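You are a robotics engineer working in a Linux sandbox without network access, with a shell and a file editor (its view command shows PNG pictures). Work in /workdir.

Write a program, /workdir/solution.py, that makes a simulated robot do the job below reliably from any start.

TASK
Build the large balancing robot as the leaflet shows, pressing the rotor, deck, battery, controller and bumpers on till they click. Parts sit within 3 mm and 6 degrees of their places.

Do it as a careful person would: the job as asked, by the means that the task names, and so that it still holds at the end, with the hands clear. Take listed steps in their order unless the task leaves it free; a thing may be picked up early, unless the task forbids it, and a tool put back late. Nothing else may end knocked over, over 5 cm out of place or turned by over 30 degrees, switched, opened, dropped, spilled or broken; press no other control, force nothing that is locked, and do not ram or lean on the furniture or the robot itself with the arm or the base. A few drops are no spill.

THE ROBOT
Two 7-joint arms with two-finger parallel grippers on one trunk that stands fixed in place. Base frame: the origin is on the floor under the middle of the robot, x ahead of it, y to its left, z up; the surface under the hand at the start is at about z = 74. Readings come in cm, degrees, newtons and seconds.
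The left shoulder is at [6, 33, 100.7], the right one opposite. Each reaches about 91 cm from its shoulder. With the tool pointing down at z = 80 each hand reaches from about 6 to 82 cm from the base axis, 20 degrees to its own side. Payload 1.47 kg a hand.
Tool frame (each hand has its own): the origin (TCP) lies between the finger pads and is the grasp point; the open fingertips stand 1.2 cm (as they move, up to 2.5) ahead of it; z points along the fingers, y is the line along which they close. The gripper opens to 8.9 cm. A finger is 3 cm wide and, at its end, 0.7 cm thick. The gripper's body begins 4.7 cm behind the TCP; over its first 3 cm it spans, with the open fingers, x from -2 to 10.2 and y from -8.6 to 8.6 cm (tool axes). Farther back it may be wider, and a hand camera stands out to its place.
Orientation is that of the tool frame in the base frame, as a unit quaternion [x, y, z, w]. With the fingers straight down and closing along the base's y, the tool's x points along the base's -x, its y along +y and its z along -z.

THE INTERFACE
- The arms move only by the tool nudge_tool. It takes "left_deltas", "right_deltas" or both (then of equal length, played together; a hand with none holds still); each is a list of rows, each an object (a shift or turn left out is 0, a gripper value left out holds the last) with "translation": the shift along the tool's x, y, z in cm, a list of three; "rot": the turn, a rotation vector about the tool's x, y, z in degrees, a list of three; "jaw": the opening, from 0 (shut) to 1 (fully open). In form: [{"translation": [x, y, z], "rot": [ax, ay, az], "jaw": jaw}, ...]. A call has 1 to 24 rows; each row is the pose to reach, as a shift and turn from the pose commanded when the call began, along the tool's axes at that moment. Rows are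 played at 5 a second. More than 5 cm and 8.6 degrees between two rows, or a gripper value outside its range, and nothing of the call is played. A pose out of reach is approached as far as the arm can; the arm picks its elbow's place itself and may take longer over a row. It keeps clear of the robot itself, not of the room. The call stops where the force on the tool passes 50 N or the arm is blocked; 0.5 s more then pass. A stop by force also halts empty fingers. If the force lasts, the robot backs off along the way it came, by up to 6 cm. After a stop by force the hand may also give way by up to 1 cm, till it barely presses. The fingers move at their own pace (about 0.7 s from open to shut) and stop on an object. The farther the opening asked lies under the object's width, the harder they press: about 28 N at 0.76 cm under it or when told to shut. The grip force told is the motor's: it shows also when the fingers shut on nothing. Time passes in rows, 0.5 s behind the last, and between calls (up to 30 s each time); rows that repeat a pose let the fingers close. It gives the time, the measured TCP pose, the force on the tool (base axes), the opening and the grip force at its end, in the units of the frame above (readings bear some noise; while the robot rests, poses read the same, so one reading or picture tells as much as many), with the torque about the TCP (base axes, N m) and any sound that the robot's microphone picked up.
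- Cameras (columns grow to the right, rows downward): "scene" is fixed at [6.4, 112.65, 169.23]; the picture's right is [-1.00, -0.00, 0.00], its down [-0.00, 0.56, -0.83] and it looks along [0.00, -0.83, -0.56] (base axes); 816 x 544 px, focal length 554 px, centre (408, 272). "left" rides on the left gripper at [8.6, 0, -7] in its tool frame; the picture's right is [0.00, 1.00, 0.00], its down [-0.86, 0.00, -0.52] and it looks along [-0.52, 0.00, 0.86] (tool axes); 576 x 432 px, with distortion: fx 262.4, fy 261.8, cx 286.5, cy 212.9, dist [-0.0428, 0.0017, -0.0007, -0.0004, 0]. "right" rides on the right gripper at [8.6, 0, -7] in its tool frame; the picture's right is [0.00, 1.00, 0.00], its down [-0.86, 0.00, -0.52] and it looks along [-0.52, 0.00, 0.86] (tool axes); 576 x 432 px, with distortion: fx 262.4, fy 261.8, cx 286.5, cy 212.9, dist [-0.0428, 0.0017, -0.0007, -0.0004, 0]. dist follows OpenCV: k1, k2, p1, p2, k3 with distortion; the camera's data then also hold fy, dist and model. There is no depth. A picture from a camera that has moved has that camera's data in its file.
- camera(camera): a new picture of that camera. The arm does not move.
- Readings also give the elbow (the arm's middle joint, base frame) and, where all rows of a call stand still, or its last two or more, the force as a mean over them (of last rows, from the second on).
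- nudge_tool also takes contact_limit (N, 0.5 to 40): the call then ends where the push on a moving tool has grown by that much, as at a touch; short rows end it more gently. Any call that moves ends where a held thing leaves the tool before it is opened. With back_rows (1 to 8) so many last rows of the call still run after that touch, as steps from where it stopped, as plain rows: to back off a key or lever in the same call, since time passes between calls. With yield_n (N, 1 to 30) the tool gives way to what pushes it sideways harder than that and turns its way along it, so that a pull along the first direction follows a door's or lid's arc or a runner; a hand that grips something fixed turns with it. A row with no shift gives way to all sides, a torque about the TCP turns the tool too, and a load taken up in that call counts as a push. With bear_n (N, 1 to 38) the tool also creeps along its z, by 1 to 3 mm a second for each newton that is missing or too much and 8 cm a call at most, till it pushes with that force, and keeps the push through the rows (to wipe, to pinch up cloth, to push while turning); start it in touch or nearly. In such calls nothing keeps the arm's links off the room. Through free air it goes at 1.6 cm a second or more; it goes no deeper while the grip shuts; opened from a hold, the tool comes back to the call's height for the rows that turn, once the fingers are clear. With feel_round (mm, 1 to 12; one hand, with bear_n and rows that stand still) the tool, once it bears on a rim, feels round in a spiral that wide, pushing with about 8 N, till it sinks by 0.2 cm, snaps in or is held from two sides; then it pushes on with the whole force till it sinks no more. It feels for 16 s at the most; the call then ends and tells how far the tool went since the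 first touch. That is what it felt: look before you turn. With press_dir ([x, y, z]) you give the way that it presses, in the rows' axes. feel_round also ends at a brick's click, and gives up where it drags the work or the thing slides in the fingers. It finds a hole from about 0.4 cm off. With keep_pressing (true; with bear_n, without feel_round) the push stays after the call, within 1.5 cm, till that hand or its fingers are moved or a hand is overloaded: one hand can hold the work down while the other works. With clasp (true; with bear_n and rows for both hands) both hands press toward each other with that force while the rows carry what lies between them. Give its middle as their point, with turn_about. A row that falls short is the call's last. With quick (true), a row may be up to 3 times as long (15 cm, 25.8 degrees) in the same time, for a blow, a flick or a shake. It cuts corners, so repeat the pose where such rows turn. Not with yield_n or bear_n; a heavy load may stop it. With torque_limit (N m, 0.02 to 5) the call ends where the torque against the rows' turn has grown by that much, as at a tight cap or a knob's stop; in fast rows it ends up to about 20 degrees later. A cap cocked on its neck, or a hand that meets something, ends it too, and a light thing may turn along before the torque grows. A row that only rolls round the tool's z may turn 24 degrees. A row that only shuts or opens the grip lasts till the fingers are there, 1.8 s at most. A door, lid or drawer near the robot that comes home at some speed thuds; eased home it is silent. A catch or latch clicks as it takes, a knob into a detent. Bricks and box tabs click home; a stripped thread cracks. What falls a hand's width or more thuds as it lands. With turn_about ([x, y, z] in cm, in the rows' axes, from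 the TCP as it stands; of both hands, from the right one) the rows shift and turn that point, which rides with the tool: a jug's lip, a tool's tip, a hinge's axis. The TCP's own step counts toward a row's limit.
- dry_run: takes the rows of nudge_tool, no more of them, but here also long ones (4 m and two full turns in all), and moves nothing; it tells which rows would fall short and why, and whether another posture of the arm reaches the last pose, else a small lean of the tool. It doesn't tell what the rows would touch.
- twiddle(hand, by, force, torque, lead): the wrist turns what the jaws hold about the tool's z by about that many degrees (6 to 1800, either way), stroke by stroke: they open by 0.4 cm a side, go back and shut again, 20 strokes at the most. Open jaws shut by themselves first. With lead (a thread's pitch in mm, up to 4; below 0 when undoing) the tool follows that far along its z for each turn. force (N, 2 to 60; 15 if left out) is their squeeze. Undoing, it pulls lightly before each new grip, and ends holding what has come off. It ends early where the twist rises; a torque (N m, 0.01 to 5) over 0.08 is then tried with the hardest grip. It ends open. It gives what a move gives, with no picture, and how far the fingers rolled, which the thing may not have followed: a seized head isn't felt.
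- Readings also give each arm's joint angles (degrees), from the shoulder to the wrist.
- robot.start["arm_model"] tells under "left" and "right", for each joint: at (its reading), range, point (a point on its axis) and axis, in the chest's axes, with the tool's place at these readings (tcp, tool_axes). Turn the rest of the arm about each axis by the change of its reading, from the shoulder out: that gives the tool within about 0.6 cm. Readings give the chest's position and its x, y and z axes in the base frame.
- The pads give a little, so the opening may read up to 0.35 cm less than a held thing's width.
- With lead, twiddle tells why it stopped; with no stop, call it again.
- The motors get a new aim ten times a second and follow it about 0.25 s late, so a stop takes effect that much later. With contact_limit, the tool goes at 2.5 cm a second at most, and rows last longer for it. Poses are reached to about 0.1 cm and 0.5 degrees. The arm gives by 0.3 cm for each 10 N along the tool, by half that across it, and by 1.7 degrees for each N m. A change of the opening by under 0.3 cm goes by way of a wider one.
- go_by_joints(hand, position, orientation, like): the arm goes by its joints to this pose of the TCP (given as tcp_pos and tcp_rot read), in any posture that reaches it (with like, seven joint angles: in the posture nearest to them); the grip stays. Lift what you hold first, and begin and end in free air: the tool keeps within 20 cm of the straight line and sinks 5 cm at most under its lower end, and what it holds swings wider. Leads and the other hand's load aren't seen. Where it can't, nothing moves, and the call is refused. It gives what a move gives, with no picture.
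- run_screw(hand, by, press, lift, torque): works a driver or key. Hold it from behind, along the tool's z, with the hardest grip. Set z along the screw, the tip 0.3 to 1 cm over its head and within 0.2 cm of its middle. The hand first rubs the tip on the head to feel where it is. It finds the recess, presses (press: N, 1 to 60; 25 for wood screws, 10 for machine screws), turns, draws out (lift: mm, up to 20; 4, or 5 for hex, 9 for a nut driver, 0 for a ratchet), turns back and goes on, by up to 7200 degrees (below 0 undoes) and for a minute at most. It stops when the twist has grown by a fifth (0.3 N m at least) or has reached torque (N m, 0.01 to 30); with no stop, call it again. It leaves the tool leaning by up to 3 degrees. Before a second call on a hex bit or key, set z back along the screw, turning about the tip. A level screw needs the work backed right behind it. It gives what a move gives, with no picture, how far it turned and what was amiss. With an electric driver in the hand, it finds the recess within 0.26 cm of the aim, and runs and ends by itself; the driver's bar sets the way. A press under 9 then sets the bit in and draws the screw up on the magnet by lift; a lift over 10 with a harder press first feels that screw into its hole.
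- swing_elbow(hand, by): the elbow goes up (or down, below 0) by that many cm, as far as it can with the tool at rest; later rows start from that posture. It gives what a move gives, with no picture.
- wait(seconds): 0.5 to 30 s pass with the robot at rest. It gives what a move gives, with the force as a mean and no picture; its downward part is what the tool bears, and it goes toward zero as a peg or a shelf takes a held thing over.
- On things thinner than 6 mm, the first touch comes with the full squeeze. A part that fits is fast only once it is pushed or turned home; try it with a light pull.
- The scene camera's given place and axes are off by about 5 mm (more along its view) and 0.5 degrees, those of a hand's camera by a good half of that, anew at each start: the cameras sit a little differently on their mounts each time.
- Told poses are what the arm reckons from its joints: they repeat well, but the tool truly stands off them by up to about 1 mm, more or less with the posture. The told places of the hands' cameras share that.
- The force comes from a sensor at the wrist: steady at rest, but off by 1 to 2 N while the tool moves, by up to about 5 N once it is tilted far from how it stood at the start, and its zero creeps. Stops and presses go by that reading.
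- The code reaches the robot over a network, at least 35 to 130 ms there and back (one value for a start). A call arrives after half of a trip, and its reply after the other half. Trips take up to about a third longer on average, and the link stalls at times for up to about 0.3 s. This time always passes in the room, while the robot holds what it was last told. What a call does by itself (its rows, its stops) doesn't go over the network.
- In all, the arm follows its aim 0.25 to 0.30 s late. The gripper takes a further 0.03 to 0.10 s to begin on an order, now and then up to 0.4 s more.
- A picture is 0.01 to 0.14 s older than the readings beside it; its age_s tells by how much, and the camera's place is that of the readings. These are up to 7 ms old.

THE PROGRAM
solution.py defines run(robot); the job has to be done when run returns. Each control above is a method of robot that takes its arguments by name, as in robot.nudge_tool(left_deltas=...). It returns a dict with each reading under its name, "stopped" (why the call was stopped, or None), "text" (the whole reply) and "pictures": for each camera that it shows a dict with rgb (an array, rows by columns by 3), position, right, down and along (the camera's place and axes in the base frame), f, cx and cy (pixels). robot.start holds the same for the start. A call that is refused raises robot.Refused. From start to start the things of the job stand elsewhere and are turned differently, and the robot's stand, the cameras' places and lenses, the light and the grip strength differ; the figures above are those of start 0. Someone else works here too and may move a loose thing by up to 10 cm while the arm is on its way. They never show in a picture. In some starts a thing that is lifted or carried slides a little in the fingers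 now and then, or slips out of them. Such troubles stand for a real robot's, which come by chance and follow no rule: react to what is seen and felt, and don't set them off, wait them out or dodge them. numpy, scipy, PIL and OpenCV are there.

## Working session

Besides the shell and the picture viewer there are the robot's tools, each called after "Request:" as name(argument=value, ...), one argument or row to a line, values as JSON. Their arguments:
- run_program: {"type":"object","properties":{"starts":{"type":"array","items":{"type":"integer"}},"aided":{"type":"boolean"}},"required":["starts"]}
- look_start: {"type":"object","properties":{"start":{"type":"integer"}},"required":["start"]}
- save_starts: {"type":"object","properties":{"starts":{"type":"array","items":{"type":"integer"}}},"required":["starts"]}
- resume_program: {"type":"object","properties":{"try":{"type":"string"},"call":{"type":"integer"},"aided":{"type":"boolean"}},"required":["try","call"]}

Start 0 reads:
time_s: 0.0
left_tcp_pos: [36.58, 14.0, 108.4]
left_tcp_rot: [0.0, 1.0, 0.0, 0.0]
left_ft_force: [0.0, 0.0, 0.0]
left_torque: [0.0, 0.0, 0.0]
left_width: 8.88
left_grip_force: 0.1
left_joint angles: [61.3, -25.3, -23.0, 119.9, -9.6, 83.7, -138.5]
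left_elbow: [3.91, 41.08, 129.29]
right_tcp_pos: [43.63, -15.42, 100.46]
right_tcp_rot: [0.0, 1.0, 0.0, 0.0]
right_ft_force: [0.0, 0.0, 0.0]
right_torque: [0.0, 0.0, 0.0]
right_width: 8.88
right_grip_force: 0.0
right_joint angles: [83.3, -19.9, -51.6, 122.6, -16.4, 70.9, -141.1]
right_elbow: [9.3, -40.31, 129.39]
chest position: [-0.0, -0.0, 100.69]
chest axes: [[1.0, -0.0002, 0.0], [0.0002, 1.0, 0.0], [0.0, 0.0, 1.0]]
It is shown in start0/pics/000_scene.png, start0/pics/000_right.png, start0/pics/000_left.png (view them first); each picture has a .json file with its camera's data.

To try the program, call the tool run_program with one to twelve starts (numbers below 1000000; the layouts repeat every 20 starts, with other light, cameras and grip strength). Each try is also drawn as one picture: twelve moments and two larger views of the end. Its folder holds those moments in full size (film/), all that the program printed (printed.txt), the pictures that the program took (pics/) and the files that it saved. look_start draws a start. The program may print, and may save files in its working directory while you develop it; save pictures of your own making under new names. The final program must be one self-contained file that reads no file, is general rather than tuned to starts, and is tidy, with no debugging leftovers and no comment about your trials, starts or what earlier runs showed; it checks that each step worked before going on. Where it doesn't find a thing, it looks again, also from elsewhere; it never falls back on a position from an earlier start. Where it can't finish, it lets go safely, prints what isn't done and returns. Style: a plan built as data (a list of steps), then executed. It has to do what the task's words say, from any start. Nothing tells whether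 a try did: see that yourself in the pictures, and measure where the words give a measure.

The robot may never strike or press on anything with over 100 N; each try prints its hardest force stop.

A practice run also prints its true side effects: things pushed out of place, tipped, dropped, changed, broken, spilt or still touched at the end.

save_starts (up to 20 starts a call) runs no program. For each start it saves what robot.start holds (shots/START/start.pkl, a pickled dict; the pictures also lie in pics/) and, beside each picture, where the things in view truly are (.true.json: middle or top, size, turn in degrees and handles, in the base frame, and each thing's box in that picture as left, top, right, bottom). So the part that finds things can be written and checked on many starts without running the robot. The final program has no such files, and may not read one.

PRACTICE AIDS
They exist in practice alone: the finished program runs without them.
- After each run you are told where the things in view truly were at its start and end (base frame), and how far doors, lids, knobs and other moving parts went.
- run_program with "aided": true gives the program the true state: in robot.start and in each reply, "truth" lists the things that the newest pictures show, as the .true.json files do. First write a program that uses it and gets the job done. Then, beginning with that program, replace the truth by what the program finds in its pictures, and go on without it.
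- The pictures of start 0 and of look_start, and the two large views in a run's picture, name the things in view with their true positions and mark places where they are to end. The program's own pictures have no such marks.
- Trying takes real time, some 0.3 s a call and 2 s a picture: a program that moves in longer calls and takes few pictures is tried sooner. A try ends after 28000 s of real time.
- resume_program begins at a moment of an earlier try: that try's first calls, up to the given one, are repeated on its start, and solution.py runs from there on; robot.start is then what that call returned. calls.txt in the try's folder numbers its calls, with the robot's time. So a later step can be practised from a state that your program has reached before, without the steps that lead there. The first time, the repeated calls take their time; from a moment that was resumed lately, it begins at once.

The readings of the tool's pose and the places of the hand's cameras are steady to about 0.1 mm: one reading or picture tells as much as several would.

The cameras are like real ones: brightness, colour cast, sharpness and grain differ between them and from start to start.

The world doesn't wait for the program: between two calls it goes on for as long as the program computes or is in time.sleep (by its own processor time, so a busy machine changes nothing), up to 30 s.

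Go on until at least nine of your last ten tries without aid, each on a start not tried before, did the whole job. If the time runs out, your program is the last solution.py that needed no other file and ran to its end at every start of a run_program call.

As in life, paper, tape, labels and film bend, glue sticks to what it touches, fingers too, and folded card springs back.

```bash
cd /workdir && ls -laR . | head -60 && cat start0/pics/*.json && nproc && free -g && python3 -c "import sys, numpy, scipy, cv2, PIL; print(sys.version, numpy.__version__, scipy.__version__, cv2.__version__, PIL.__version__)"
```

```text
.:
total 16
drwxr-xr-x  4 agent agent 4096 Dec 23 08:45 .
drwxr-xr-x 22 root  root  4096 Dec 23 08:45 ..
drwxr-xr-x  2 agent agent 4096 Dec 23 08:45 pics
drwxr-xr-x  3 agent agent 4096 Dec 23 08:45 start0

./pics:
total 8
drwxr-xr-x 2 agent agent 4096 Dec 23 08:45 .
drwxr-xr-x 4 agent agent 4096 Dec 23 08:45 ..

./start0:
total 12
drwxr-xr-x 3 agent agent 4096 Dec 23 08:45 .
drwxr-xr-x 4 agent agent 4096 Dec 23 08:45 ..
drwxr-xr-x 2 agent agent 4096 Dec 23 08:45 pics

./start0/pics:
total 1336
drwxr-xr-x 2 agent agent   4096 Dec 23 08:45 .
drwxr-xr-x 3 agent agent   4096 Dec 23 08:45 ..
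-rw-r--r-- 1 agent agent    274 Jan  1  1970 000_left.json
-rw-r--r-- 1 agent agent 351742 Jan  1  1970 000_left.png
-rw-r--r-- 1 agent agent    275 Jan  1  1970 000_right.json
-rw-r--r-- 1 agent agent 321268 Jan  1  1970 000_right.png
-rw-r--r-- 1 agent agent    193 Jan  1  1970 000_scene.json
-rw-r--r-- 1 agent agent 668198 Jan  1  1970 000_scene.png
{"position": [28.06, 13.92, 115.52], "right": [0.0016, 1.0, 0.0009], "down": [0.8558, -0.0019, 0.5173], "along": [0.5173, -0.0001, -0.8558], "f": 262.4, "cx": 286.5, "cy": 212.9, "fy": 261.8, "dist": [-0.0428, 0.0017, -0.0007, -0.0004, 0], "model": "radial", "age_s": 0.023}{"position": [35.03, -15.42, 107.38], "right": [0.0019, 1.0, 0.0002], "down": [0.8553, -0.0017, 0.5182], "along": [0.5182, -0.0009, -0.8553], "f": 262.4, "cx": 286.5, "cy": 212.9, "fy": 261.8, "dist": [-0.0428, 0.0017, -0.0007, -0.0004, 0], "model": "radial", "age_s": 0.036}{"position": [6.4, 112.65, 169.23], "right": [-1.0, -0.0017, 0.0], "down": [-0.0009, 0.5576, -0.8301], "along": [0.0014, -0.8301, -0.5576], "f": 554.5, "cx": 408.0, "cy": 272.0, "age_s": 0.032}2
               total        used        free      shared  buff/cache   available
Mem:               3           0           3           0           0           3
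Swap:              0           0           0
3.13.15 (main, Aug  5 2026, 12:25:43) [GCC 15.3.0] 2.3.5 1.16.1 4.12.0 12.3.0
```

View /workdir/start0/pics/000_scene.png

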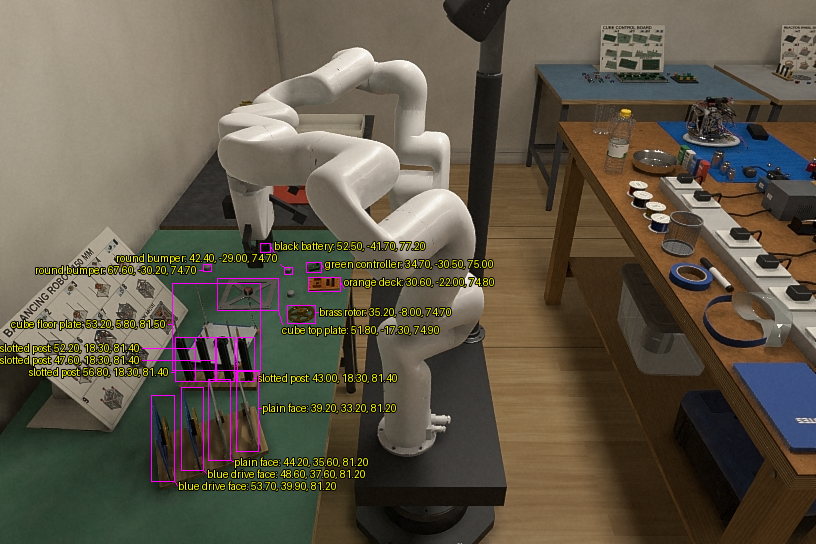

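View /workdir/start0/pics/000_right.png

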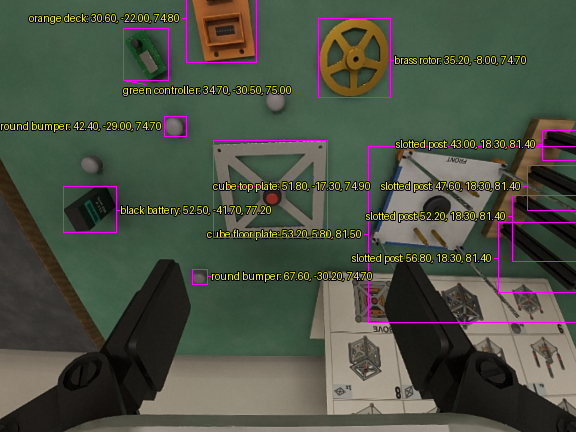

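View /workdir/start0/pics/000_left.png

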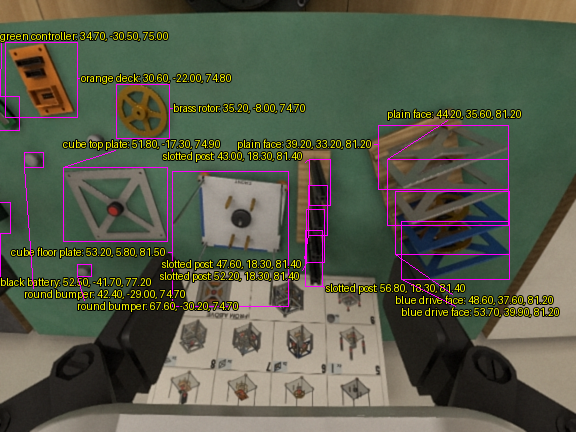

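Request:
save_starts(
  starts=[0,1,2,3,4,5,6,7,8,9,10,11,12,13,14,15,16,17,18,19],
)

```text
shots/0: start.pkl, pics/000_scene.true.json, pics/000_right.true.json, pics/000_left.true.json
shots/1: start.pkl, pics/000_scene.true.json, pics/000_right.true.json, pics/000_left.true.json
shots/2: start.pkl, pics/000_scene.true.json, pics/000_right.true.json, pics/000_left.true.json
shots/3: start.pkl, pics/000_scene.true.json, pics/000_right.true.json, pics/000_left.true.json
shots/4: start.pkl, pics/000_scene.true.json, pics/000_right.true.json, pics/000_left.true.json
shots/5: start.pkl, pics/000_scene.true.json, pics/000_right.true.json, pics/000_left.true.json
shots/6: start.pkl, pics/000_scene.true.json, pics/000_right.true.json, pics/000_left.true.json
shots/7: start.pkl, pics/000_scene.true.json, pics/000_right.true.json, pics/000_left.true.json
shots/8: start.pkl, pics/000_scene.true.json, pics/000_right.true.json, pics/000_left.true.json
shots/9: start.pkl, pics/000_scene.true.json, pics/000_right.true.json, pics/000_left.true.json
shots/10: start.pkl, pics/000_scene.true.json, pics/000_right.true.json, pics/000_left.true.json
shots/11: start.pkl, pics/000_scene.true.json, pics/000_right.true.json, pics/000_left.true.json
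shots/12: start.pkl, pics/000_scene.true.json, pics/000_right.true.json, pics/000_left.true.json
shots/13: start.pkl, pics/000_scene.true.json, pics/000_right.true.json, pics/000_left.true.json
shots/14: start.pkl, pics/000_scene.true.json, pics/000_right.true.json, pics/000_left.true.json
shots/15: start.pkl, pics/000_scene.true.json, pics/000_right.true.json, pics/000_left.true.json
shots/16: start.pkl, pics/000_scene.true.json, pics/000_right.true.json, pics/000_left.true.json
shots/17: start.pkl, pics/000_scene.true.json, pics/000_right.true.json, pics/000_left.true.json
shots/18: start.pkl, pics/000_scene.true.json, pics/000_right.true.json, pics/000_left.true.json
shots/19: start.pkl, pics/000_scene.true.json, pics/000_right.true.json, pics/000_left.true.json
```

```bash
cd /workdir && ls -la shots/0 shots/0/pics && cat shots/0/pics/000_left.true.json && echo && cat shots/0/pics/000_right.true.json && echo && cat shots/0/pics/000_scene.true.json && python3 -c "
import pickle
d=pickle.load(open('shots/0/start.pkl','rb'))
for k,v in d.items():
    if k=='pictures':
        for c,p in v.items(): print(c,{a:(b if a!='rgb' else b.shape) for a,b in p.items()})
    else: print(k, v)
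"
```

```text
shots/0:
total 2776
drwxr-xr-x  3 agent agent    4096 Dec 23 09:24 .
drwxr-xr-x 22 agent agent    4096 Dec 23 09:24 ..
drwxr-xr-x  2 agent agent    4096 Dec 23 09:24 pics
-rw-r--r--  1 agent agent 2829534 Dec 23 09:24 start.pkl

shots/0/pics:
total 1336
drwxr-xr-x 2 agent agent   4096 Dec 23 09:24 .
drwxr-xr-x 3 agent agent   4096 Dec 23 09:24 ..
-rw-r--r-- 1 agent agent    274 Jan  1  1970 000_left.json
-rw-r--r-- 1 agent agent 342155 Jan  1  1970 000_left.png
-rw-r--r-- 1 agent agent   2658 Jan  1  1970 000_left.true.json
-rw-r--r-- 1 agent agent    275 Jan  1  1970 000_right.json
-rw-r--r-- 1 agent agent 315333 Jan  1  1970 000_right.png
-rw-r--r-- 1 agent agent   2549 Jan  1  1970 000_right.true.json
-rw-r--r-- 1 agent agent    193 Jan  1  1970 000_scene.json
-rw-r--r-- 1 agent agent 674509 Jan  1  1970 000_scene.png
-rw-r--r-- 1 agent agent   2671 Jan  1  1970 000_scene.true.json
{"time_s": 0.0, "things": [{"name": "cube floor plate", "centre": [53.2, 5.8, 81.5], "size": [15.2, 15.2, 15.0], "yaw": -97.0, "tilt": 0, "foot_top_z": [74.0, 89.0], "box": [172, 171, 288, 306]}, {"name": "slotted post", "centre": [43.0, 18.3, 81.4], "size": [1.6, 1.6, 12.1], "yaw": -90.0, "tilt": 0, "foot_top_z": [75.4, 87.5], "box": [309, 159, 330, 205]}, {"name": "slotted post", "centre": [47.6, 18.3, 81.4], "size": [1.6, 1.6, 12.1], "yaw": -90.0, "tilt": 0, "foot_top_z": [75.4, 87.5], "box": [308, 185, 327, 235]}, {"name": "slotted post", "centre": [52.2, 18.3, 81.4], "size": [1.6, 1.6, 12.1], "yaw": -90.0, "tilt": 0, "foot_top_z": [75.4, 87.5], "box": [306, 209, 324, 262]}, {"name": "slotted post", "centre": [56.8, 18.3, 81.4], "size": [1.6, 1.6, 12.1], "yaw": -90.0, "tilt": 0, "foot_top_z": [75.4, 87.5], "box": [305, 230, 322, 286]}, {"name": "plain face", "centre": [39.2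, 33.2, 81.2], "size": [12.1, 0.3, 12.1], "yaw": -65.0, "tilt": 0, "foot_top_z": [75.2, 87.3], "box": [378, 125, 508, 189]}, {"name": "plain face", "centre": [44.2, 35.6, 81.2], "size": [12.1, 0.3, 12.1], "yaw": -65.0, "tilt": 0, "foot_top_z": [75.2, 87.3], "box": [387, 159, 508, 225]}, {"name": "blue drive face", "centre": [48.6, 37.6, 81.2], "size": [12.1, 1.7, 12.1], "yaw": -65.0, "tilt": 1, "foot_top_z": [75.2, 87.3], "box": [395, 191, 509, 254]}, {"name": "blue drive face", "centre": [53.7, 39.9, 81.2], "size": [12.1, 1.7, 12.1], "yaw": -65.0, "tilt": 1, "foot_top_z": [75.2, 87.3], "box": [401, 221, 509, 279]}, {"name": "cube top plate", "centre": [51.8, -17.3, 74.9], "size": [14.6, 14.6, 1.9], "yaw": -178.0, "tilt": 0, "foot_top_z": [74.0, 75.9], "box": [63, 167, 167, 241]}, {"name": "brass rotor", "centre": [35.2, -8.0, 74.7], "size": [7.5, 7.6, 1.5], "yaw": 114.0, "tilt": 0, "foot_top_z": [74.0, 75.5], "box": [116, 84, 169, 138]}, {"name": "orange deck", "centre": [30.6, -22.0, 74.8], "size": [5.6, 9.1, 1.6], "yaw": -85.0, "tilt": 0, "foot_top_z": [74.0, 75.6], "box": [5, 42, 77, 117]}, {"name": "black battery", "centre": [52.5, -41.7, 77.2], "size": [3.4, 2.0, 6.4], "yaw": -174.0, "tilt": 0, "foot_top_z": [74.0, 80.4], "box": [-19, 202, 10, 233]}, {"name": "green controller", "centre": [34.7, -30.5, 75.0], "size": [4.2, 2.6, 2.1], "yaw": -156.0, "tilt": 0, "foot_top_z": [74.0, 76.1], "box": [-17, 96, 19, 130]}, {"name": "round bumper", "centre": [42.4, -29.0, 74.7], "size": [2.2, 2.2, 1.4], "yaw": 125.0, "tilt": 0, "foot_top_z": [74.0, 75.4], "box": [24, 152, 43, 167]}, {"name": "round bumper", "centre": [67.6, -30.2, 74.7], "size": [2.2, 2.2, 1.4], "yaw": 163.0, "tilt": 0, "foot_top_z": [74.0, 75.4], "box": [77, 264, 91, 276]}]}
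{"time_s": 0.0, "things": [{"name": "cube floor plate", "centre": [53.2, 5.8, 81.5], "size": [15.2, 15.2, 15.0], "yaw": -97.0, "tilt": 0, "foot_top_z": [74.0, 89.0], "box": [368, 146, 590, 322]}, {"name": "slotted post", "centre": [43.0, 18.3, 81.4], "size": [1.6, 1.6, 12.1], "yaw": -90.0, "tilt": 0, "foot_top_z": [75.4, 87.5], "box": [542, 130, 591, 160]}, {"name": "slotted post", "centre": [47.6, 18.3, 81.4], "size": [1.6, 1.6, 12.1], "yaw": -90.0, "tilt": 0, "foot_top_z": [75.4, 87.5], "box": [527, 165, 591, 210]}, {"name": "slotted post", "centre": [52.2, 18.3, 81.4], "size": [1.6, 1.6, 12.1], "yaw": -90.0, "tilt": 0, "foot_top_z": [75.4, 87.5], "box": [512, 195, 591, 261]}, {"name": "slotted post", "centre": [56.8, 18.3, 81.4], "size": [1.6, 1.6, 12.1], "yaw": -90.0, "tilt": 0, "foot_top_z": [75.4, 87.5], "box": [498, 222, 588, 292]}, {"name": "plain face", "centre": [39.2, 33.2, 81.2], "size": [12.1, 0.3, 12.1], "yaw": -65.0, "tilt": 0, "foot_top_z": [75.2, 87.3]}, {"name": "plain face", "centre": [44.2, 35.6, 81.2], "size": [12.1, 0.3, 12.1], "yaw": -65.0, "tilt": 0, "foot_top_z": [75.2, 87.3]}, {"name": "blue drive face", "centre": [48.6, 37.6, 81.2], "size": [12.1, 1.7, 12.1], "yaw": -65.0, "tilt": 1, "foot_top_z": [75.2, 87.3]}, {"name": "blue drive face", "centre": [53.7, 39.9, 81.2], "size": [12.1, 1.7, 12.1], "yaw": -65.0, "tilt": 1, "foot_top_z": [75.2, 87.3]}, {"name": "cube top plate", "centre": [51.8, -17.3, 74.9], "size": [14.6, 14.6, 1.9], "yaw": -178.0, "tilt": 0, "foot_top_z": [74.0, 75.9], "box": [213, 140, 327, 237]}, {"name": "brass rotor", "centre": [35.2, -8.0, 74.7], "size": [7.5, 7.6, 1.5], "yaw": 114.0, "tilt": 0, "foot_top_z": [74.0, 75.5], "box": [318, 18, 390, 97]}, {"name": "orange deck", "centre": [30.6, -22.0, 74.8], "size": [5.6, 9.1,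 1.6], "yaw": -85.0, "tilt": 0, "foot_top_z": [74.0, 75.6], "box": [186, -24, 256, 62]}, {"name": "black battery", "centre": [52.5, -41.7, 77.2], "size": [3.4, 2.0, 6.4], "yaw": -174.0, "tilt": 0, "foot_top_z": [74.0, 80.4], "box": [63, 186, 116, 232]}, {"name": "green controller", "centre": [34.7, -30.5, 75.0], "size": [4.2, 2.6, 2.1], "yaw": -156.0, "tilt": 0, "foot_top_z": [74.0, 76.1], "box": [123, 28, 168, 80]}, {"name": "round bumper", "centre": [42.4, -29.0, 74.7], "size": [2.2, 2.2, 1.4], "yaw": 125.0, "tilt": 0, "foot_top_z": [74.0, 75.4], "box": [164, 116, 186, 136]}, {"name": "round bumper", "centre": [67.6, -30.2, 74.7], "size": [2.2, 2.2, 1.4], "yaw": 163.0, "tilt": 0, "foot_top_z": [74.0, 75.4], "box": [192, 269, 207, 284]}]}
{"time_s": 0.0, "things": [{"name": "cube floor plate", "centre": [53.2, 5.8, 81.5], "size": [15.2, 15.2, 15.0], "yaw": -97.0, "tilt": 0, "foot_top_z": [74.0, 89.0], "box": [172, 283, 260, 370]}, {"name": "slotted post", "centre": [43.0, 18.3, 81.4], "size": [1.6, 1.6, 12.1], "yaw": -90.0, "tilt": 0, "foot_top_z": [75.4, 87.5], "box": [237, 337, 254, 381]}, {"name": "slotted post", "centre": [47.6, 18.3, 81.4], "size": [1.6, 1.6, 12.1], "yaw": -90.0, "tilt": 0, "foot_top_z": [75.4, 87.5], "box": [216, 337, 234, 381]}, {"name": "slotted post", "centre": [52.2, 18.3, 81.4], "size": [1.6, 1.6, 12.1], "yaw": -90.0, "tilt": 0, "foot_top_z": [75.4, 87.5], "box": [195, 337, 215, 381]}, {"name": "slotted post", "centre": [56.8, 18.3, 81.4], "size": [1.6, 1.6, 12.1], "yaw": -90.0, "tilt": 0, "foot_top_z": [75.4, 87.5], "box": [175, 337, 195, 381]}, {"name": "plain face", "centre": [39.2, 33.2, 81.2], "size": [12.1, 0.3, 12.1], "yaw": -65.0, "tilt": 0, "foot_top_z": [75.2, 87.3], "box": [236, 371, 258, 451]}, {"name": "plain face", "centre": [44.2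, 35.6, 81.2], "size": [12.1, 0.3, 12.1], "yaw": -65.0, "tilt": 0, "foot_top_z": [75.2, 87.3], "box": [208, 379, 230, 460]}, {"name": "blue drive face", "centre": [48.6, 37.6, 81.2], "size": [12.1, 1.7, 12.1], "yaw": -65.0, "tilt": 1, "foot_top_z": [75.2, 87.3], "box": [181, 387, 203, 470]}, {"name": "blue drive face", "centre": [53.7, 39.9, 81.2], "size": [12.1, 1.7, 12.1], "yaw": -65.0, "tilt": 1, "foot_top_z": [75.2, 87.3], "box": [151, 395, 174, 481]}, {"name": "cube top plate", "centre": [51.8, -17.3, 74.9], "size": [14.6, 14.6, 1.9], "yaw": -178.0, "tilt": 0, "foot_top_z": [74.0, 75.9], "box": [217, 278, 278, 310]}, {"name": "brass rotor", "centre": [35.2, -8.0, 74.7], "size": [7.5, 7.6, 1.5], "yaw": 114.0, "tilt": 0, "foot_top_z": [74.0, 75.5], "box": [287, 305, 315, 323]}, {"name": "orange deck", "centre": [30.6, -22.0, 74.8], "size": [5.6, 9.1, 1.6], "yaw": -85.0, "tilt": 0, "foot_top_z": [74.0, 75.6], "box": [308, 277, 340, 291]}, {"name": "black battery", "centre": [52.5, -41.7, 77.2], "size": [3.4, 2.0, 6.4], "yaw": -174.0, "tilt": 0, "foot_top_z": [74.0, 80.4], "box": [260, 243, 270, 252]}, {"name": "green controller", "centre": [34.7, -30.5, 75.0], "size": [4.2, 2.6, 2.1], "yaw": -156.0, "tilt": 0, "foot_top_z": [74.0, 76.1], "box": [306, 262, 321, 272]}, {"name": "round bumper", "centre": [42.4, -29.0, 74.7], "size": [2.2, 2.2, 1.4], "yaw": 125.0, "tilt": 0, "foot_top_z": [74.0, 75.4], "box": [284, 267, 292, 274]}, {"name": "round bumper", "centre": [67.6, -30.2, 74.7], "size": [2.2, 2.2, 1.4], "yaw": 163.0, "tilt": 0, "foot_top_z": [74.0, 75.4], "box": [203, 264, 211, 271]}]}stopped None
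text time_s: 0.0
left_tcp_pos: [36.58, 14.0, 108.4]
left_tcp_rot: [0.0, 1.0, 0.0, 0.0]
left_ft_force: [0.0, 0.0, 0.0]
left_torque: [0.0, 0.0, 0.0]
left_width: 8.88
left_grip_force: 0.1
left_joint angles: [61.3, -25.3, -23.0, 119.9, -9.6, 83.7, -138.5]
left_elbow: [3.91, 41.08, 129.29]
right_tcp_pos: [43.63, -15.42, 100.46]
right_tcp_rot: [0.0, 1.0, 0.0, 0.0]
right_ft_force: [0.0, 0.0, 0.0]
right_torque: [0.0, 0.0, 0.0]
right_width: 8.88
right_grip_force: 0.0
right_joint angles: [83.3, -19.9, -51.6, 122.6, -16.4, 70.9, -141.1]
right_elbow: [9.3, -40.31, 129.39]
chest position: [-0.0, -0.0, 100.69]
chest axes: [[1.0, -0.0002, 0.0], [0.0002, 1.0, 0.0], [0.0, 0.0, 1.0]]
time_s 0.0
left_tcp_pos [36.58, 14.0, 108.4]
left_tcp_rot [0.0, 1.0, 0.0, 0.0]
left_ft_force [0.0, 0.0, 0.0]
left_torque [0.0, 0.0, 0.0]
left_width 8.88
left_grip_force 0.1
left_joint angles [61.3, -25.3, -23.0, 119.9, -9.6, 83.7, -138.5]
left_elbow [3.91, 41.08, 129.29]
right_tcp_pos [43.63, -15.42, 100.46]
right_tcp_rot [0.0, 1.0, 0.0, 0.0]
right_ft_force [0.0, 0.0, 0.0]
right_torque [0.0, 0.0, 0.0]
right_width 8.88
right_grip_force 0.0
right_joint angles [83.3, -19.9, -51.6, 122.6, -16.4, 70.9, -141.1]
right_elbow [9.3, -40.31, 129.39]
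chest position [-0.0, -0.0, 100.69]
chest axes [[1.0, -0.0002, 0.0], [0.0002, 1.0, 0.0], [0.0, 0.0, 1.0]]
scene {'position': array([  6.4 , 112.65, 169.23]), 'right': array([-1.    , -0.0017,  0.    ]), 'down': array([-0.0009,  0.5576, -0.8301]), 'along': array([ 0.0014, -0.8301, -0.5576]), 'f': 554.5, 'cx': 408.0, 'cy': 272.0, 'age_s': 0.032, 'rgb': (544, 816, 3)}
right {'position': array([ 35.03, -15.42, 107.38]), 'right': array([1.9e-03, 1.0e+00, 2.0e-04]), 'down': array([ 0.8553, -0.0017,  0.5182]), 'along': array([ 0.5182, -0.0009, -0.8553]), 'f': 262.4, 'cx': 286.5, 'cy': 212.9, 'fy': 261.8, 'dist': array([-0.0428,  0.0017, -0.0007, -0.0004,  0.    ]), 'model': 'radial', 'age_s': 0.036, 'rgb': (432, 576, 3)}
left {'position': array([ 28.06,  13.92, 115.52]), 'right': array([1.6e-03, 1.0e+00, 9.0e-04]), 'down': array([ 0.8558, -0.0019,  0.5173]), 'along': array([ 5.173e-01, -1.000e-04, -8.558e-01]), 'f': 262.4, 'cx': 286.5, 'cy': 212.9, 'fy': 261.8, 'dist': array([-0.0428,  0.0017, -0.0007, -0.0004,  0.    ]), 'model': 'radial', 'age_s': 0.023, 'rgb': (432, 576, 3)}
arm_model {'left': {'at': [61.33, -25.32, -22.97, 119.95, -9.65, 83.72, -138.54], 'range': [[-175.0, 175.0], [-116.0, 118.0], [-175.0, 175.0], [-3.0, 181.0], [-175.0, 175.0], [-95.0, 178.0], [-175.0, 175.0]], 'point': [[6.0, 33.0, 0.0], [6.0, 33.0, 0.0], [-0.01, 43.99, 26.48], [3.88, 41.14, 28.55], [30.89, 19.03, 32.38], [30.89, 19.03, 32.38], [36.58, 14.0, 22.67]], 'axis': [[0.0, 0.0, -1.0], [0.8774, 0.4798, 0.0], [0.2052, -0.3753, -0.9039], [0.6386, 0.7512, -0.1669], [-0.7451, 0.6578, 0.11], [0.6618, 0.7497, -0.0003], [0.0007, -0.0001, 1.0]], 'slides': [False, False, False, False, False, False, False], 'tcp': [36.57, 14.01, 7.69], 'tool_axes': [[-1.0, -0.0004, 0.0007], [-0.0004, 1.0, 0.0001], [-0.0007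, 0.0001, -1.0]]}, 'right': {'at': [83.26, -19.88, -51.6, 122.56, -16.41, 70.86, -141.07], 'range': [[-175.0, 175.0], [-116.0, 118.0], [-175.0, 175.0], [-3.0, 181.0], [-175.0, 175.0], [-95.0, 178.0], [-175.0, 175.0]], 'point': [[6.0, -33.0, 0.0], [6.0, -33.0, 0.0], [4.83, -42.89, 27.55], [9.28, -40.33, 28.66], [37.73, -20.19, 24.45], [37.73, -20.19, 24.45], [43.64, -15.42, 14.75]], 'axis': [[0.0, 0.0, 1.0], [-0.9931, 0.1174, 0.0], [-0.0399, -0.3377, 0.9404], [-0.5304, 0.8048, 0.2665], [0.7352, 0.5932, -0.3281], [-0.6281, 0.7782, -0.0004], [0.0001, -0.0005, -1.0]], 'slides': [False, False, False, False, False, False, False], 'tcp': [43.64, -15.42, -0.23], 'tool_axes': [[-1.0, 0.0005, -0.0001], [0.0005, 1.0, -0.0005], [0.0001, -0.0005, -1.0]]}}
```

Request:
look_start(
  start=1,
)

```text
time_s: 0.0
left_tcp_pos: [45.24, 45.38, 104.39]
left_tcp_rot: [0.0, 1.0, 0.0, 0.0]
left_ft_force: [0.0, 0.0, 0.0]
left_torque: [0.0, 0.0, 0.0]
left_width: 8.87
left_grip_force: 0.1
left_joint angles: [-68.6, -19.2, 44.0, 117.7, 13.6, 76.7, 150.6]
left_elbow: [7.19, 25.99, 129.61]
right_tcp_pos: [45.5, -8.69, 100.8]
right_tcp_rot: [-0.001, 1.0, 0.0, 0.001]
right_ft_force: [0.0, 0.0, 0.0]
right_torque: [0.0, 0.0, 0.0]
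right_width: 8.87
right_grip_force: 0.1
right_joint angles: [27.4, -2.5, 4.1, 113.0, 0.1, 69.5, -148.6]
right_elbow: [9.3, -30.8, 130.19]
chest position: [-0.01, 0.01, 100.71]
chest axes: [[1.0, -0.0002, 0.0], [0.0002, 1.0, 0.0], [0.0, 0.0, 1.0]]
pictures: runs/002_start1/pics/000_scene.png, runs/002_start1/pics/000_right.png, runs/002_start1/pics/000_left.png
```

View /workdir/runs/002_start1/pics/000_scene.png

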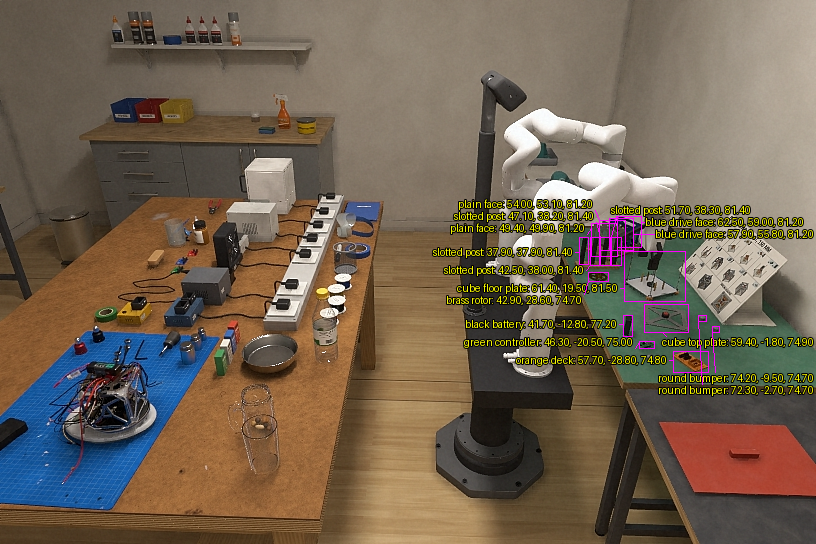

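```bash
cd /workdir && mkdir -p v && python3 -c "
import json,glob
for s in range(20):
    T={}
    seen=[]
    for c in ['scene','left','right']:
        for t in json.load(open(f'shots/{s}/pics/000_{c}.true.json'))['things']:
            k=(t['name'],tuple(t['centre']))
            if k not in T: T[k]=t
    import pickle
    d=pickle.load(open(f'shots/{s}/start.pkl','rb'))
    print('==',s,d['left_tcp_pos'],d['right_tcp_pos'],d['chest position'], d['pictures']['scene']['position'])
    print('; '.join(f\"{t['name'].split()[-1] if 'plate' not in t['name'] else t['name'].split()[1]} {t['centre'][0]},{t['centre'][1]} {t['yaw']:.0f}\" for t in T.values()), [t['foot_top_z'] for t in T.values()][0])
"
```

```text
== 0 [36.58, 14.0, 108.4] [43.63, -15.42, 100.46] [-0.0, -0.0, 100.69] [  6.4  112.65 169.23]
floor 53.2,5.8 -97; post 43.0,18.3 -90; post 47.6,18.3 -90; post 52.2,18.3 -90; post 56.8,18.3 -90; face 39.2,33.2 -65; face 44.2,35.6 -65; face 48.6,37.6 -65; face 53.7,39.9 -65; top 51.8,-17.3 -178; rotor 35.2,-8.0 114; deck 30.6,-22.0 -85; battery 52.5,-41.7 -174; controller 34.7,-30.5 -156; bumper 42.4,-29.0 125; bumper 67.6,-30.2 163 [74.0, 89.0]
== 1 [45.24, 45.38, 104.39] [45.5, -8.69, 100.8] [-0.01, 0.01, 100.71] [ -29.22 -182.24  186.24]
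floor 61.4,19.5 23; post 37.9,37.9 -89; post 42.5,38.0 -89; post 47.1,38.2 -89; post 51.7,38.3 -89; face 49.4,49.9 -55; face 54.0,53.1 -55; face 57.9,55.8 -55; face 62.5,59.0 -55; top 59.4,-1.8 -107; rotor 42.9,28.6 -13; deck 57.7,-28.8 -154; battery 41.7,-12.8 -106; controller 46.3,-20.5 -160; bumper 74.2,-9.5 124; bumper 72.3,-2.7 40 [74.0, 89.0]
== 2 [42.17, 19.03, 108.27] [43.93, -14.55, 99.61] [-0.01, 0.0, 100.71] [ -19.87 -157.12  188.45]
floor 34.5,5.2 132; post 36.9,22.2 -93; post 41.4,21.9 -93; post 46.0,21.7 -93; post 50.6,21.4 -93; face 39.2,33.8 -79; face 44.7,34.8 -79; face 49.5,35.7 -79; face 55.0,36.8 -79; top 48.3,-18.7 -85; rotor 29.7,-11.4 2; deck 53.1,9.1 110; battery 68.1,-34.4 154; controller 37.4,-30.7 -80; bumper 49.4,-33.2 -6; bumper 42.8,-38.9 -53 [74.0, 89.0]
== 3 [43.12, 16.85, 107.46] [40.91, -21.74, 108.53] [-0.02, -0.0, 100.71] [  7.43  79.97 210.94]
floor 63.1,0.9 -100; post 53.1,15.3 -88; post 57.7,15.4 -88; post 62.3,15.6 -88; post 66.9,15.8 -88; face 48.9,30.7 -62; face 53.9,33.3 -62; face 58.1,35.5 -62; face 63.1,38.2 -62; top 59.4,-19.9 136; rotor 44.7,5.5 19; deck 62.6,-51.6 -123; battery 37.3,-38.2 19; controller 41.5,-29.6 -156; bumper 42.1,-3.4 93; bumper 53.6,-39.8 18 [74.0, 89.0]
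== 4 [39.27, 24.41, 107.51] [44.96, -10.89, 100.9] [0.02, 0.02, 100.7] [ -61.46 -190.14  186.8 ]
floor 51.6,11.1 -6; post 41.3,28.3 -101; post 45.8,27.4 -101; post 50.4,26.5 -101; post 54.9,25.6 -101; face 44.6,47.0 -115; face 49.7,44.6 -115; face 54.1,42.6 -115; face 59.2,40.2 -115; top 50.2,-13.9 85; rotor 57.7,-34.8 17; deck 35.1,-2.5 134; battery 65.0,-14.8 -59; controller 44.5,-28.0 -91; bumper 77.9,-18.6 -130; bumper 68.4,-22.2 -94 [74.0, 89.0]
== 5 [30.06, 65.01, 99.75] [44.26, -13.58, 102.65] [0.0, 0.0, 100.71] [-14.88  86.25 224.17]
floor 46.5,6.4 -78; post 32.1,22.3 -94; post 36.7,22.0 -94; post 41.3,21.7 -94; post 45.8,21.4 -94; face 40.3,33.6 -68; face 45.5,35.7 -68; face 50.0,37.5 -68; face 55.2,39.6 -68; top 46.4,-20.6 169; rotor 32.1,-8.4 -83; deck 33.6,-43.0 110; battery 32.2,9.5 54; controller 58.9,-25.3 -21; bumper 27.4,-25.0 -128; bumper 67.0,-39.0 175 [74.0, 89.0]
== 6 [38.35, 42.18, 106.4] [46.22, -2.04, 107.57] [-0.01, 0.0, 100.68] [  -4.91 -155.65  181.82]
floor 46.5,13.9 93; post 28.1,26.7 -82; post 32.7,27.3 -82; post 37.3,28.0 -82; post 41.8,28.6 -82; face 30.8,41.8 -97; face 36.3,41.1 -97; face 41.1,40.5 -97; face 46.7,39.9 -97; top 47.0,-16.0 71; rotor 30.0,-11.5 143; deck 39.4,-35.5 -75; battery 34.3,14.2 8; controller 62.1,-20.7 -89; bumper 60.5,-26.7 4; bumper 32.3,5.7 29 [74.0, 89.0]
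== 7 [40.74, 22.02, 104.76] [44.86, -11.45, 101.69] [0.01, 0.0, 100.7] [-57.64 202.31 153.58]
floor 48.6,11.7 -35; post 28.5,30.8 -98; post 33.1,30.1 -98; post 37.6,29.4 -98; post 42.2,28.8 -98; face 37.5,41.7 -90; face 43.1,41.7 -90; face 48.0,41.7 -90; face 53.6,41.7 -90; top 48.7,-13.0 -77; rotor 31.0,-10.3 -147; deck 31.4,3.7 -166; battery 46.5,-29.1 126; controller 29.8,-29.6 -84; bumper 40.3,-25.7 7; bumper 67.7,-34.1 -166 [74.0, 89.0]
== 8 [40.83, 21.73, 102.42] [43.62, -15.51, 102.15] [-0.02, -0.01, 100.69] [ -6.64 113.86 169.  ]
floor 58.5,7.2 4; post 50.4,21.1 -78; post 54.9,22.0 -78; post 59.4,23.0 -78; post 63.9,24.0 -78; face 38.3,38.7 -90; face 43.9,38.6 -90; face 48.7,38.6 -90; face 54.3,38.6 -90; top 54.0,-17.1 -93; rotor 36.6,-9.8 -95; deck 36.4,-21.6 -83; battery 35.1,-31.4 44; controller 35.5,10.9 -96; bumper 45.9,6.2 43; bumper 58.8,-44.6 3 [74.0, 89.0]
== 9 [43.2, 16.55, 105.69] [43.41, -16.03, 99.15] [0.01, 0.01, 100.69] [ 18.63  99.51 179.98]
floor 42.3,1.0 128; post 34.5,17.6 -93; post 39.1,17.4 -93; post 43.7,17.1 -93; post 48.3,16.9 -93; face 39.2,36.8 -119; face 44.1,34.0 -119; face 48.3,31.7 -119; face 53.2,29.0 -119; top 48.0,-21.5 -87; rotor 32.8,-19.4 138; deck 59.5,-51.8 153; battery 46.3,-36.6 -41; controller 32.0,-35.4 97; bumper 26.7,-47.3 -104; bumper 44.6,-42.6 -19 [74.0, 89.0]
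== 10 [38.45, 25.73, 109.16] [38.42, -7.49, 109.06] [0.01, 0.0, 100.71] [ -31.59 -156.97  171.12]
floor 44.3,16.8 -81; post 31.2,35.8 -90; post 35.8,35.8 -90; post 40.4,35.7 -90; post 44.9,35.7 -90; face 34.7,51.2 -100; face 40.2,50.2 -100; face 44.9,49.3 -100; face 50.5,48.3 -100; top 47.1,-4.9 57; rotor 26.5,1.8 15; deck 27.7,-14.7 -81; battery 49.6,-19.4 122; controller 25.3,-33.2 148; bumper 44.0,-25.9 153; bumper 50.8,-34.4 176 [74.0, 89.0]
== 11 [44.21, 13.81, 105.11] [41.74, -19.98, 104.49] [-0.01, -0.0, 100.69] [  -6.1  -166.28  183.22]
floor 47.5,0.8 -162; post 39.4,15.9 -93; post 44.0,15.7 -93; post 48.6,15.4 -93; post 53.1,15.2 -93; face 35.0,35.8 -120; face 39.8,33.0 -120; face 44.0,30.6 -120; face 48.8,27.8 -120; top 59.7,-41.7 -69; rotor 27.7,0.6 -2; deck 25.2,-15.5 115; battery 43.0,-21.0 171; controller 29.1,-39.4 134; bumper 34.7,-2.1 82; bumper 30.8,-33.9 80 [74.0, 89.0]
== 12 [33.61, 62.02, 103.95] [43.09, -16.91, 105.83] [-0.01, 0.0, 100.7] [ -10.18 -182.37  117.89]
floor 63.3,5.6 -43; post 51.6,24.6 -102; post 56.1,23.6 -102; post 60.6,22.7 -102; post 65.1,21.8 -102; face 50.2,37.2 -82; face 55.7,38.1 -82; face 60.5,38.8 -82; face 66.0,39.6 -82; top 67.4,-15.2 -98; rotor 52.2,-13.0 45; deck 53.3,-28.7 -6; battery 43.0,-5.4 -58; controller 65.0,-35.2 134; bumper 45.2,-44.6 -64; bumper 46.3,-32.9 3 [74.0, 89.0]
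== 13 [44.32, 13.11, 100.32] [44.33, -23.79, 99.42] [0.01, -0.0, 100.69] [ -45.92 -262.88  146.89]
floor 45.3,2.2 180; post 31.5,16.5 -97; post 36.1,15.9 -97; post 40.6,15.3 -97; post 45.2,14.7 -97; face 26.8,28.6 -88; face 32.4,28.8 -88; face 37.3,28.9 -88; face 42.9,29.1 -88; top 44.9,-23.8 -25; rotor 26.3,-21.1 -85; deck 28.2,-32.5 105; battery 51.8,-45.2 98; controller 27.8,-1.2 -149; bumper 39.8,-11.3 94; bumper 37.5,-43.4 89 [74.0, 89.0]
== 14 [36.3, 28.81, 109.9] [44.13, -14.02, 106.26] [-0.01, 0.02, 100.7] [ -37.53 -219.53  214.37]
floor 43.1,16.7 -94; post 42.1,29.1 -84; post 46.7,29.6 -84; post 51.3,30.1 -84; post 55.8,30.6 -84; face 28.4,46.4 -95; face 34.0,45.8 -95; face 38.8,45.4 -95; face 44.4,44.9 -95; top 48.6,-2.6 -69; rotor 31.7,-1.1 -13; deck 30.6,-13.5 -38; battery 30.5,-25.5 -34; controller 42.3,-26.1 96; bumper 62.9,-21.0 -178; bumper 53.1,-22.1 -5 [74.0, 89.0]
== 15 [31.96, 63.54, 103.25] [49.0, -10.65, 102.51] [-0.01, -0.01, 100.68] [-16.48  88.31 222.41]
floor 49.2,11.1 -104; post 51.2,25.1 -84; post 55.8,25.6 -84; post 60.4,26.1 -84; post 64.9,26.6 -84; face 53.6,40.9 -81; face 59.1,41.8 -81; face 63.9,42.6 -81; face 69.4,43.5 -81; top 59.0,-10.7 14; rotor 33.1,3.4 -39; deck 39.7,-19.2 82; battery 64.9,-25.4 16; controller 43.5,-30.1 -96; bumper 45.4,-5.6 -58; bumper 38.6,-30.0 117 [74.0, 89.0]
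== 16 [40.21, 32.97, 104.42] [38.38, -7.68, 107.39] [-0.01, 0.0, 100.7] [ -1.38 118.68 222.  ]
floor 36.5,9.7 1; post 43.3,24.7 -80; post 47.9,25.5 -80; post 52.4,26.3 -80; post 56.9,27.1 -80; face 28.2,38.5 -89; face 33.8,38.6 -89; face 38.6,38.6 -89; face 44.2,38.7 -89; top 45.8,-18.8 -180; rotor 52.9,13.4 68; deck 31.6,-11.1 95; battery 27.7,-32.9 -58; controller 32.3,-25.5 82; bumper 41.7,-31.5 10; bumper 36.9,-34.3 3 [74.0, 89.0]
== 17 [37.06, 12.51, 108.58] [42.35, -18.67, 104.17] [0.01, -0.0, 100.71] [-11.46 122.83 149.51]
floor 43.4,4.4 -27; post 34.5,27.1 -104; post 38.9,26.0 -104; post 43.4,24.9 -104; post 47.9,23.8 -104; face 29.3,38.9 -92; face 34.9,38.7 -92; face 39.7,38.5 -92; face 45.3,38.3 -92; top 52.5,-17.2 -95; rotor 35.2,-14.3 109; deck 42.3,-41.3 15; battery 37.2,-23.4 -69; controller 39.3,-32.0 132; bumper 26.8,-8.9 -68; bumper 55.3,-33.3 -87 [74.0, 89.0]
== 18 [42.21, 39.77, 109.86] [46.05, -4.77, 102.01] [-0.02, -0.0, 100.71] [  6.97 138.68 139.69]
floor 46.3,17.7 83; post 50.2,32.9 -99; post 54.8,32.2 -99; post 59.3,31.4 -99; post 63.8,30.7 -99; face 39.3,45.8 -76; face 44.7,47.2 -76; face 49.4,48.4 -76; face 54.8,49.7 -76; top 68.8,-31.9 41; rotor 52.6,-6.9 162; deck 37.0,-1.9 -113; battery 52.9,-22.7 110; controller 39.6,-26.1 92; bumper 64.3,5.8 73; bumper 41.3,-32.4 -56 [74.0, 89.0]
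== 19 [39.44, 38.2, 105.36] [46.28, 0.57, 99.04] [-0.0, -0.01, 100.7] [-11.98 132.83 227.12]
floor 59.3,22.5 6; post 47.9,36.3 -92; post 52.5,36.2 -92; post 57.1,36.0 -92; post 61.7,35.8 -92; face 45.4,56.4 -123; face 50.1,53.4 -123; face 54.2,50.8 -123; face 58.9,47.8 -123; top 64.8,1.1 -43; rotor 45.1,24.3 8; deck 45.8,-30.3 9; battery 38.6,6.0 165; controller 57.2,-15.6 108; bumper 51.6,-16.8 171; bumper 67.2,-21.3 81 [74.0, 89.0]
```

```bash
cd /workdir && python3 -c "
from PIL import Image
for c in ['left','right']:
    im=Image.open(f'shots/0/pics/000_{c}.png'); im.resize((1152*4//3,864*4//3),Image.LANCZOS).save(f'v/{c}0.png')
im=Image.open('shots/0/pics/000_scene.png').crop((0,210,360,510)); im.resize((1440,1200),Image.LANCZOS).save('v/scene0.png')
"
```

```text
(no output)
```

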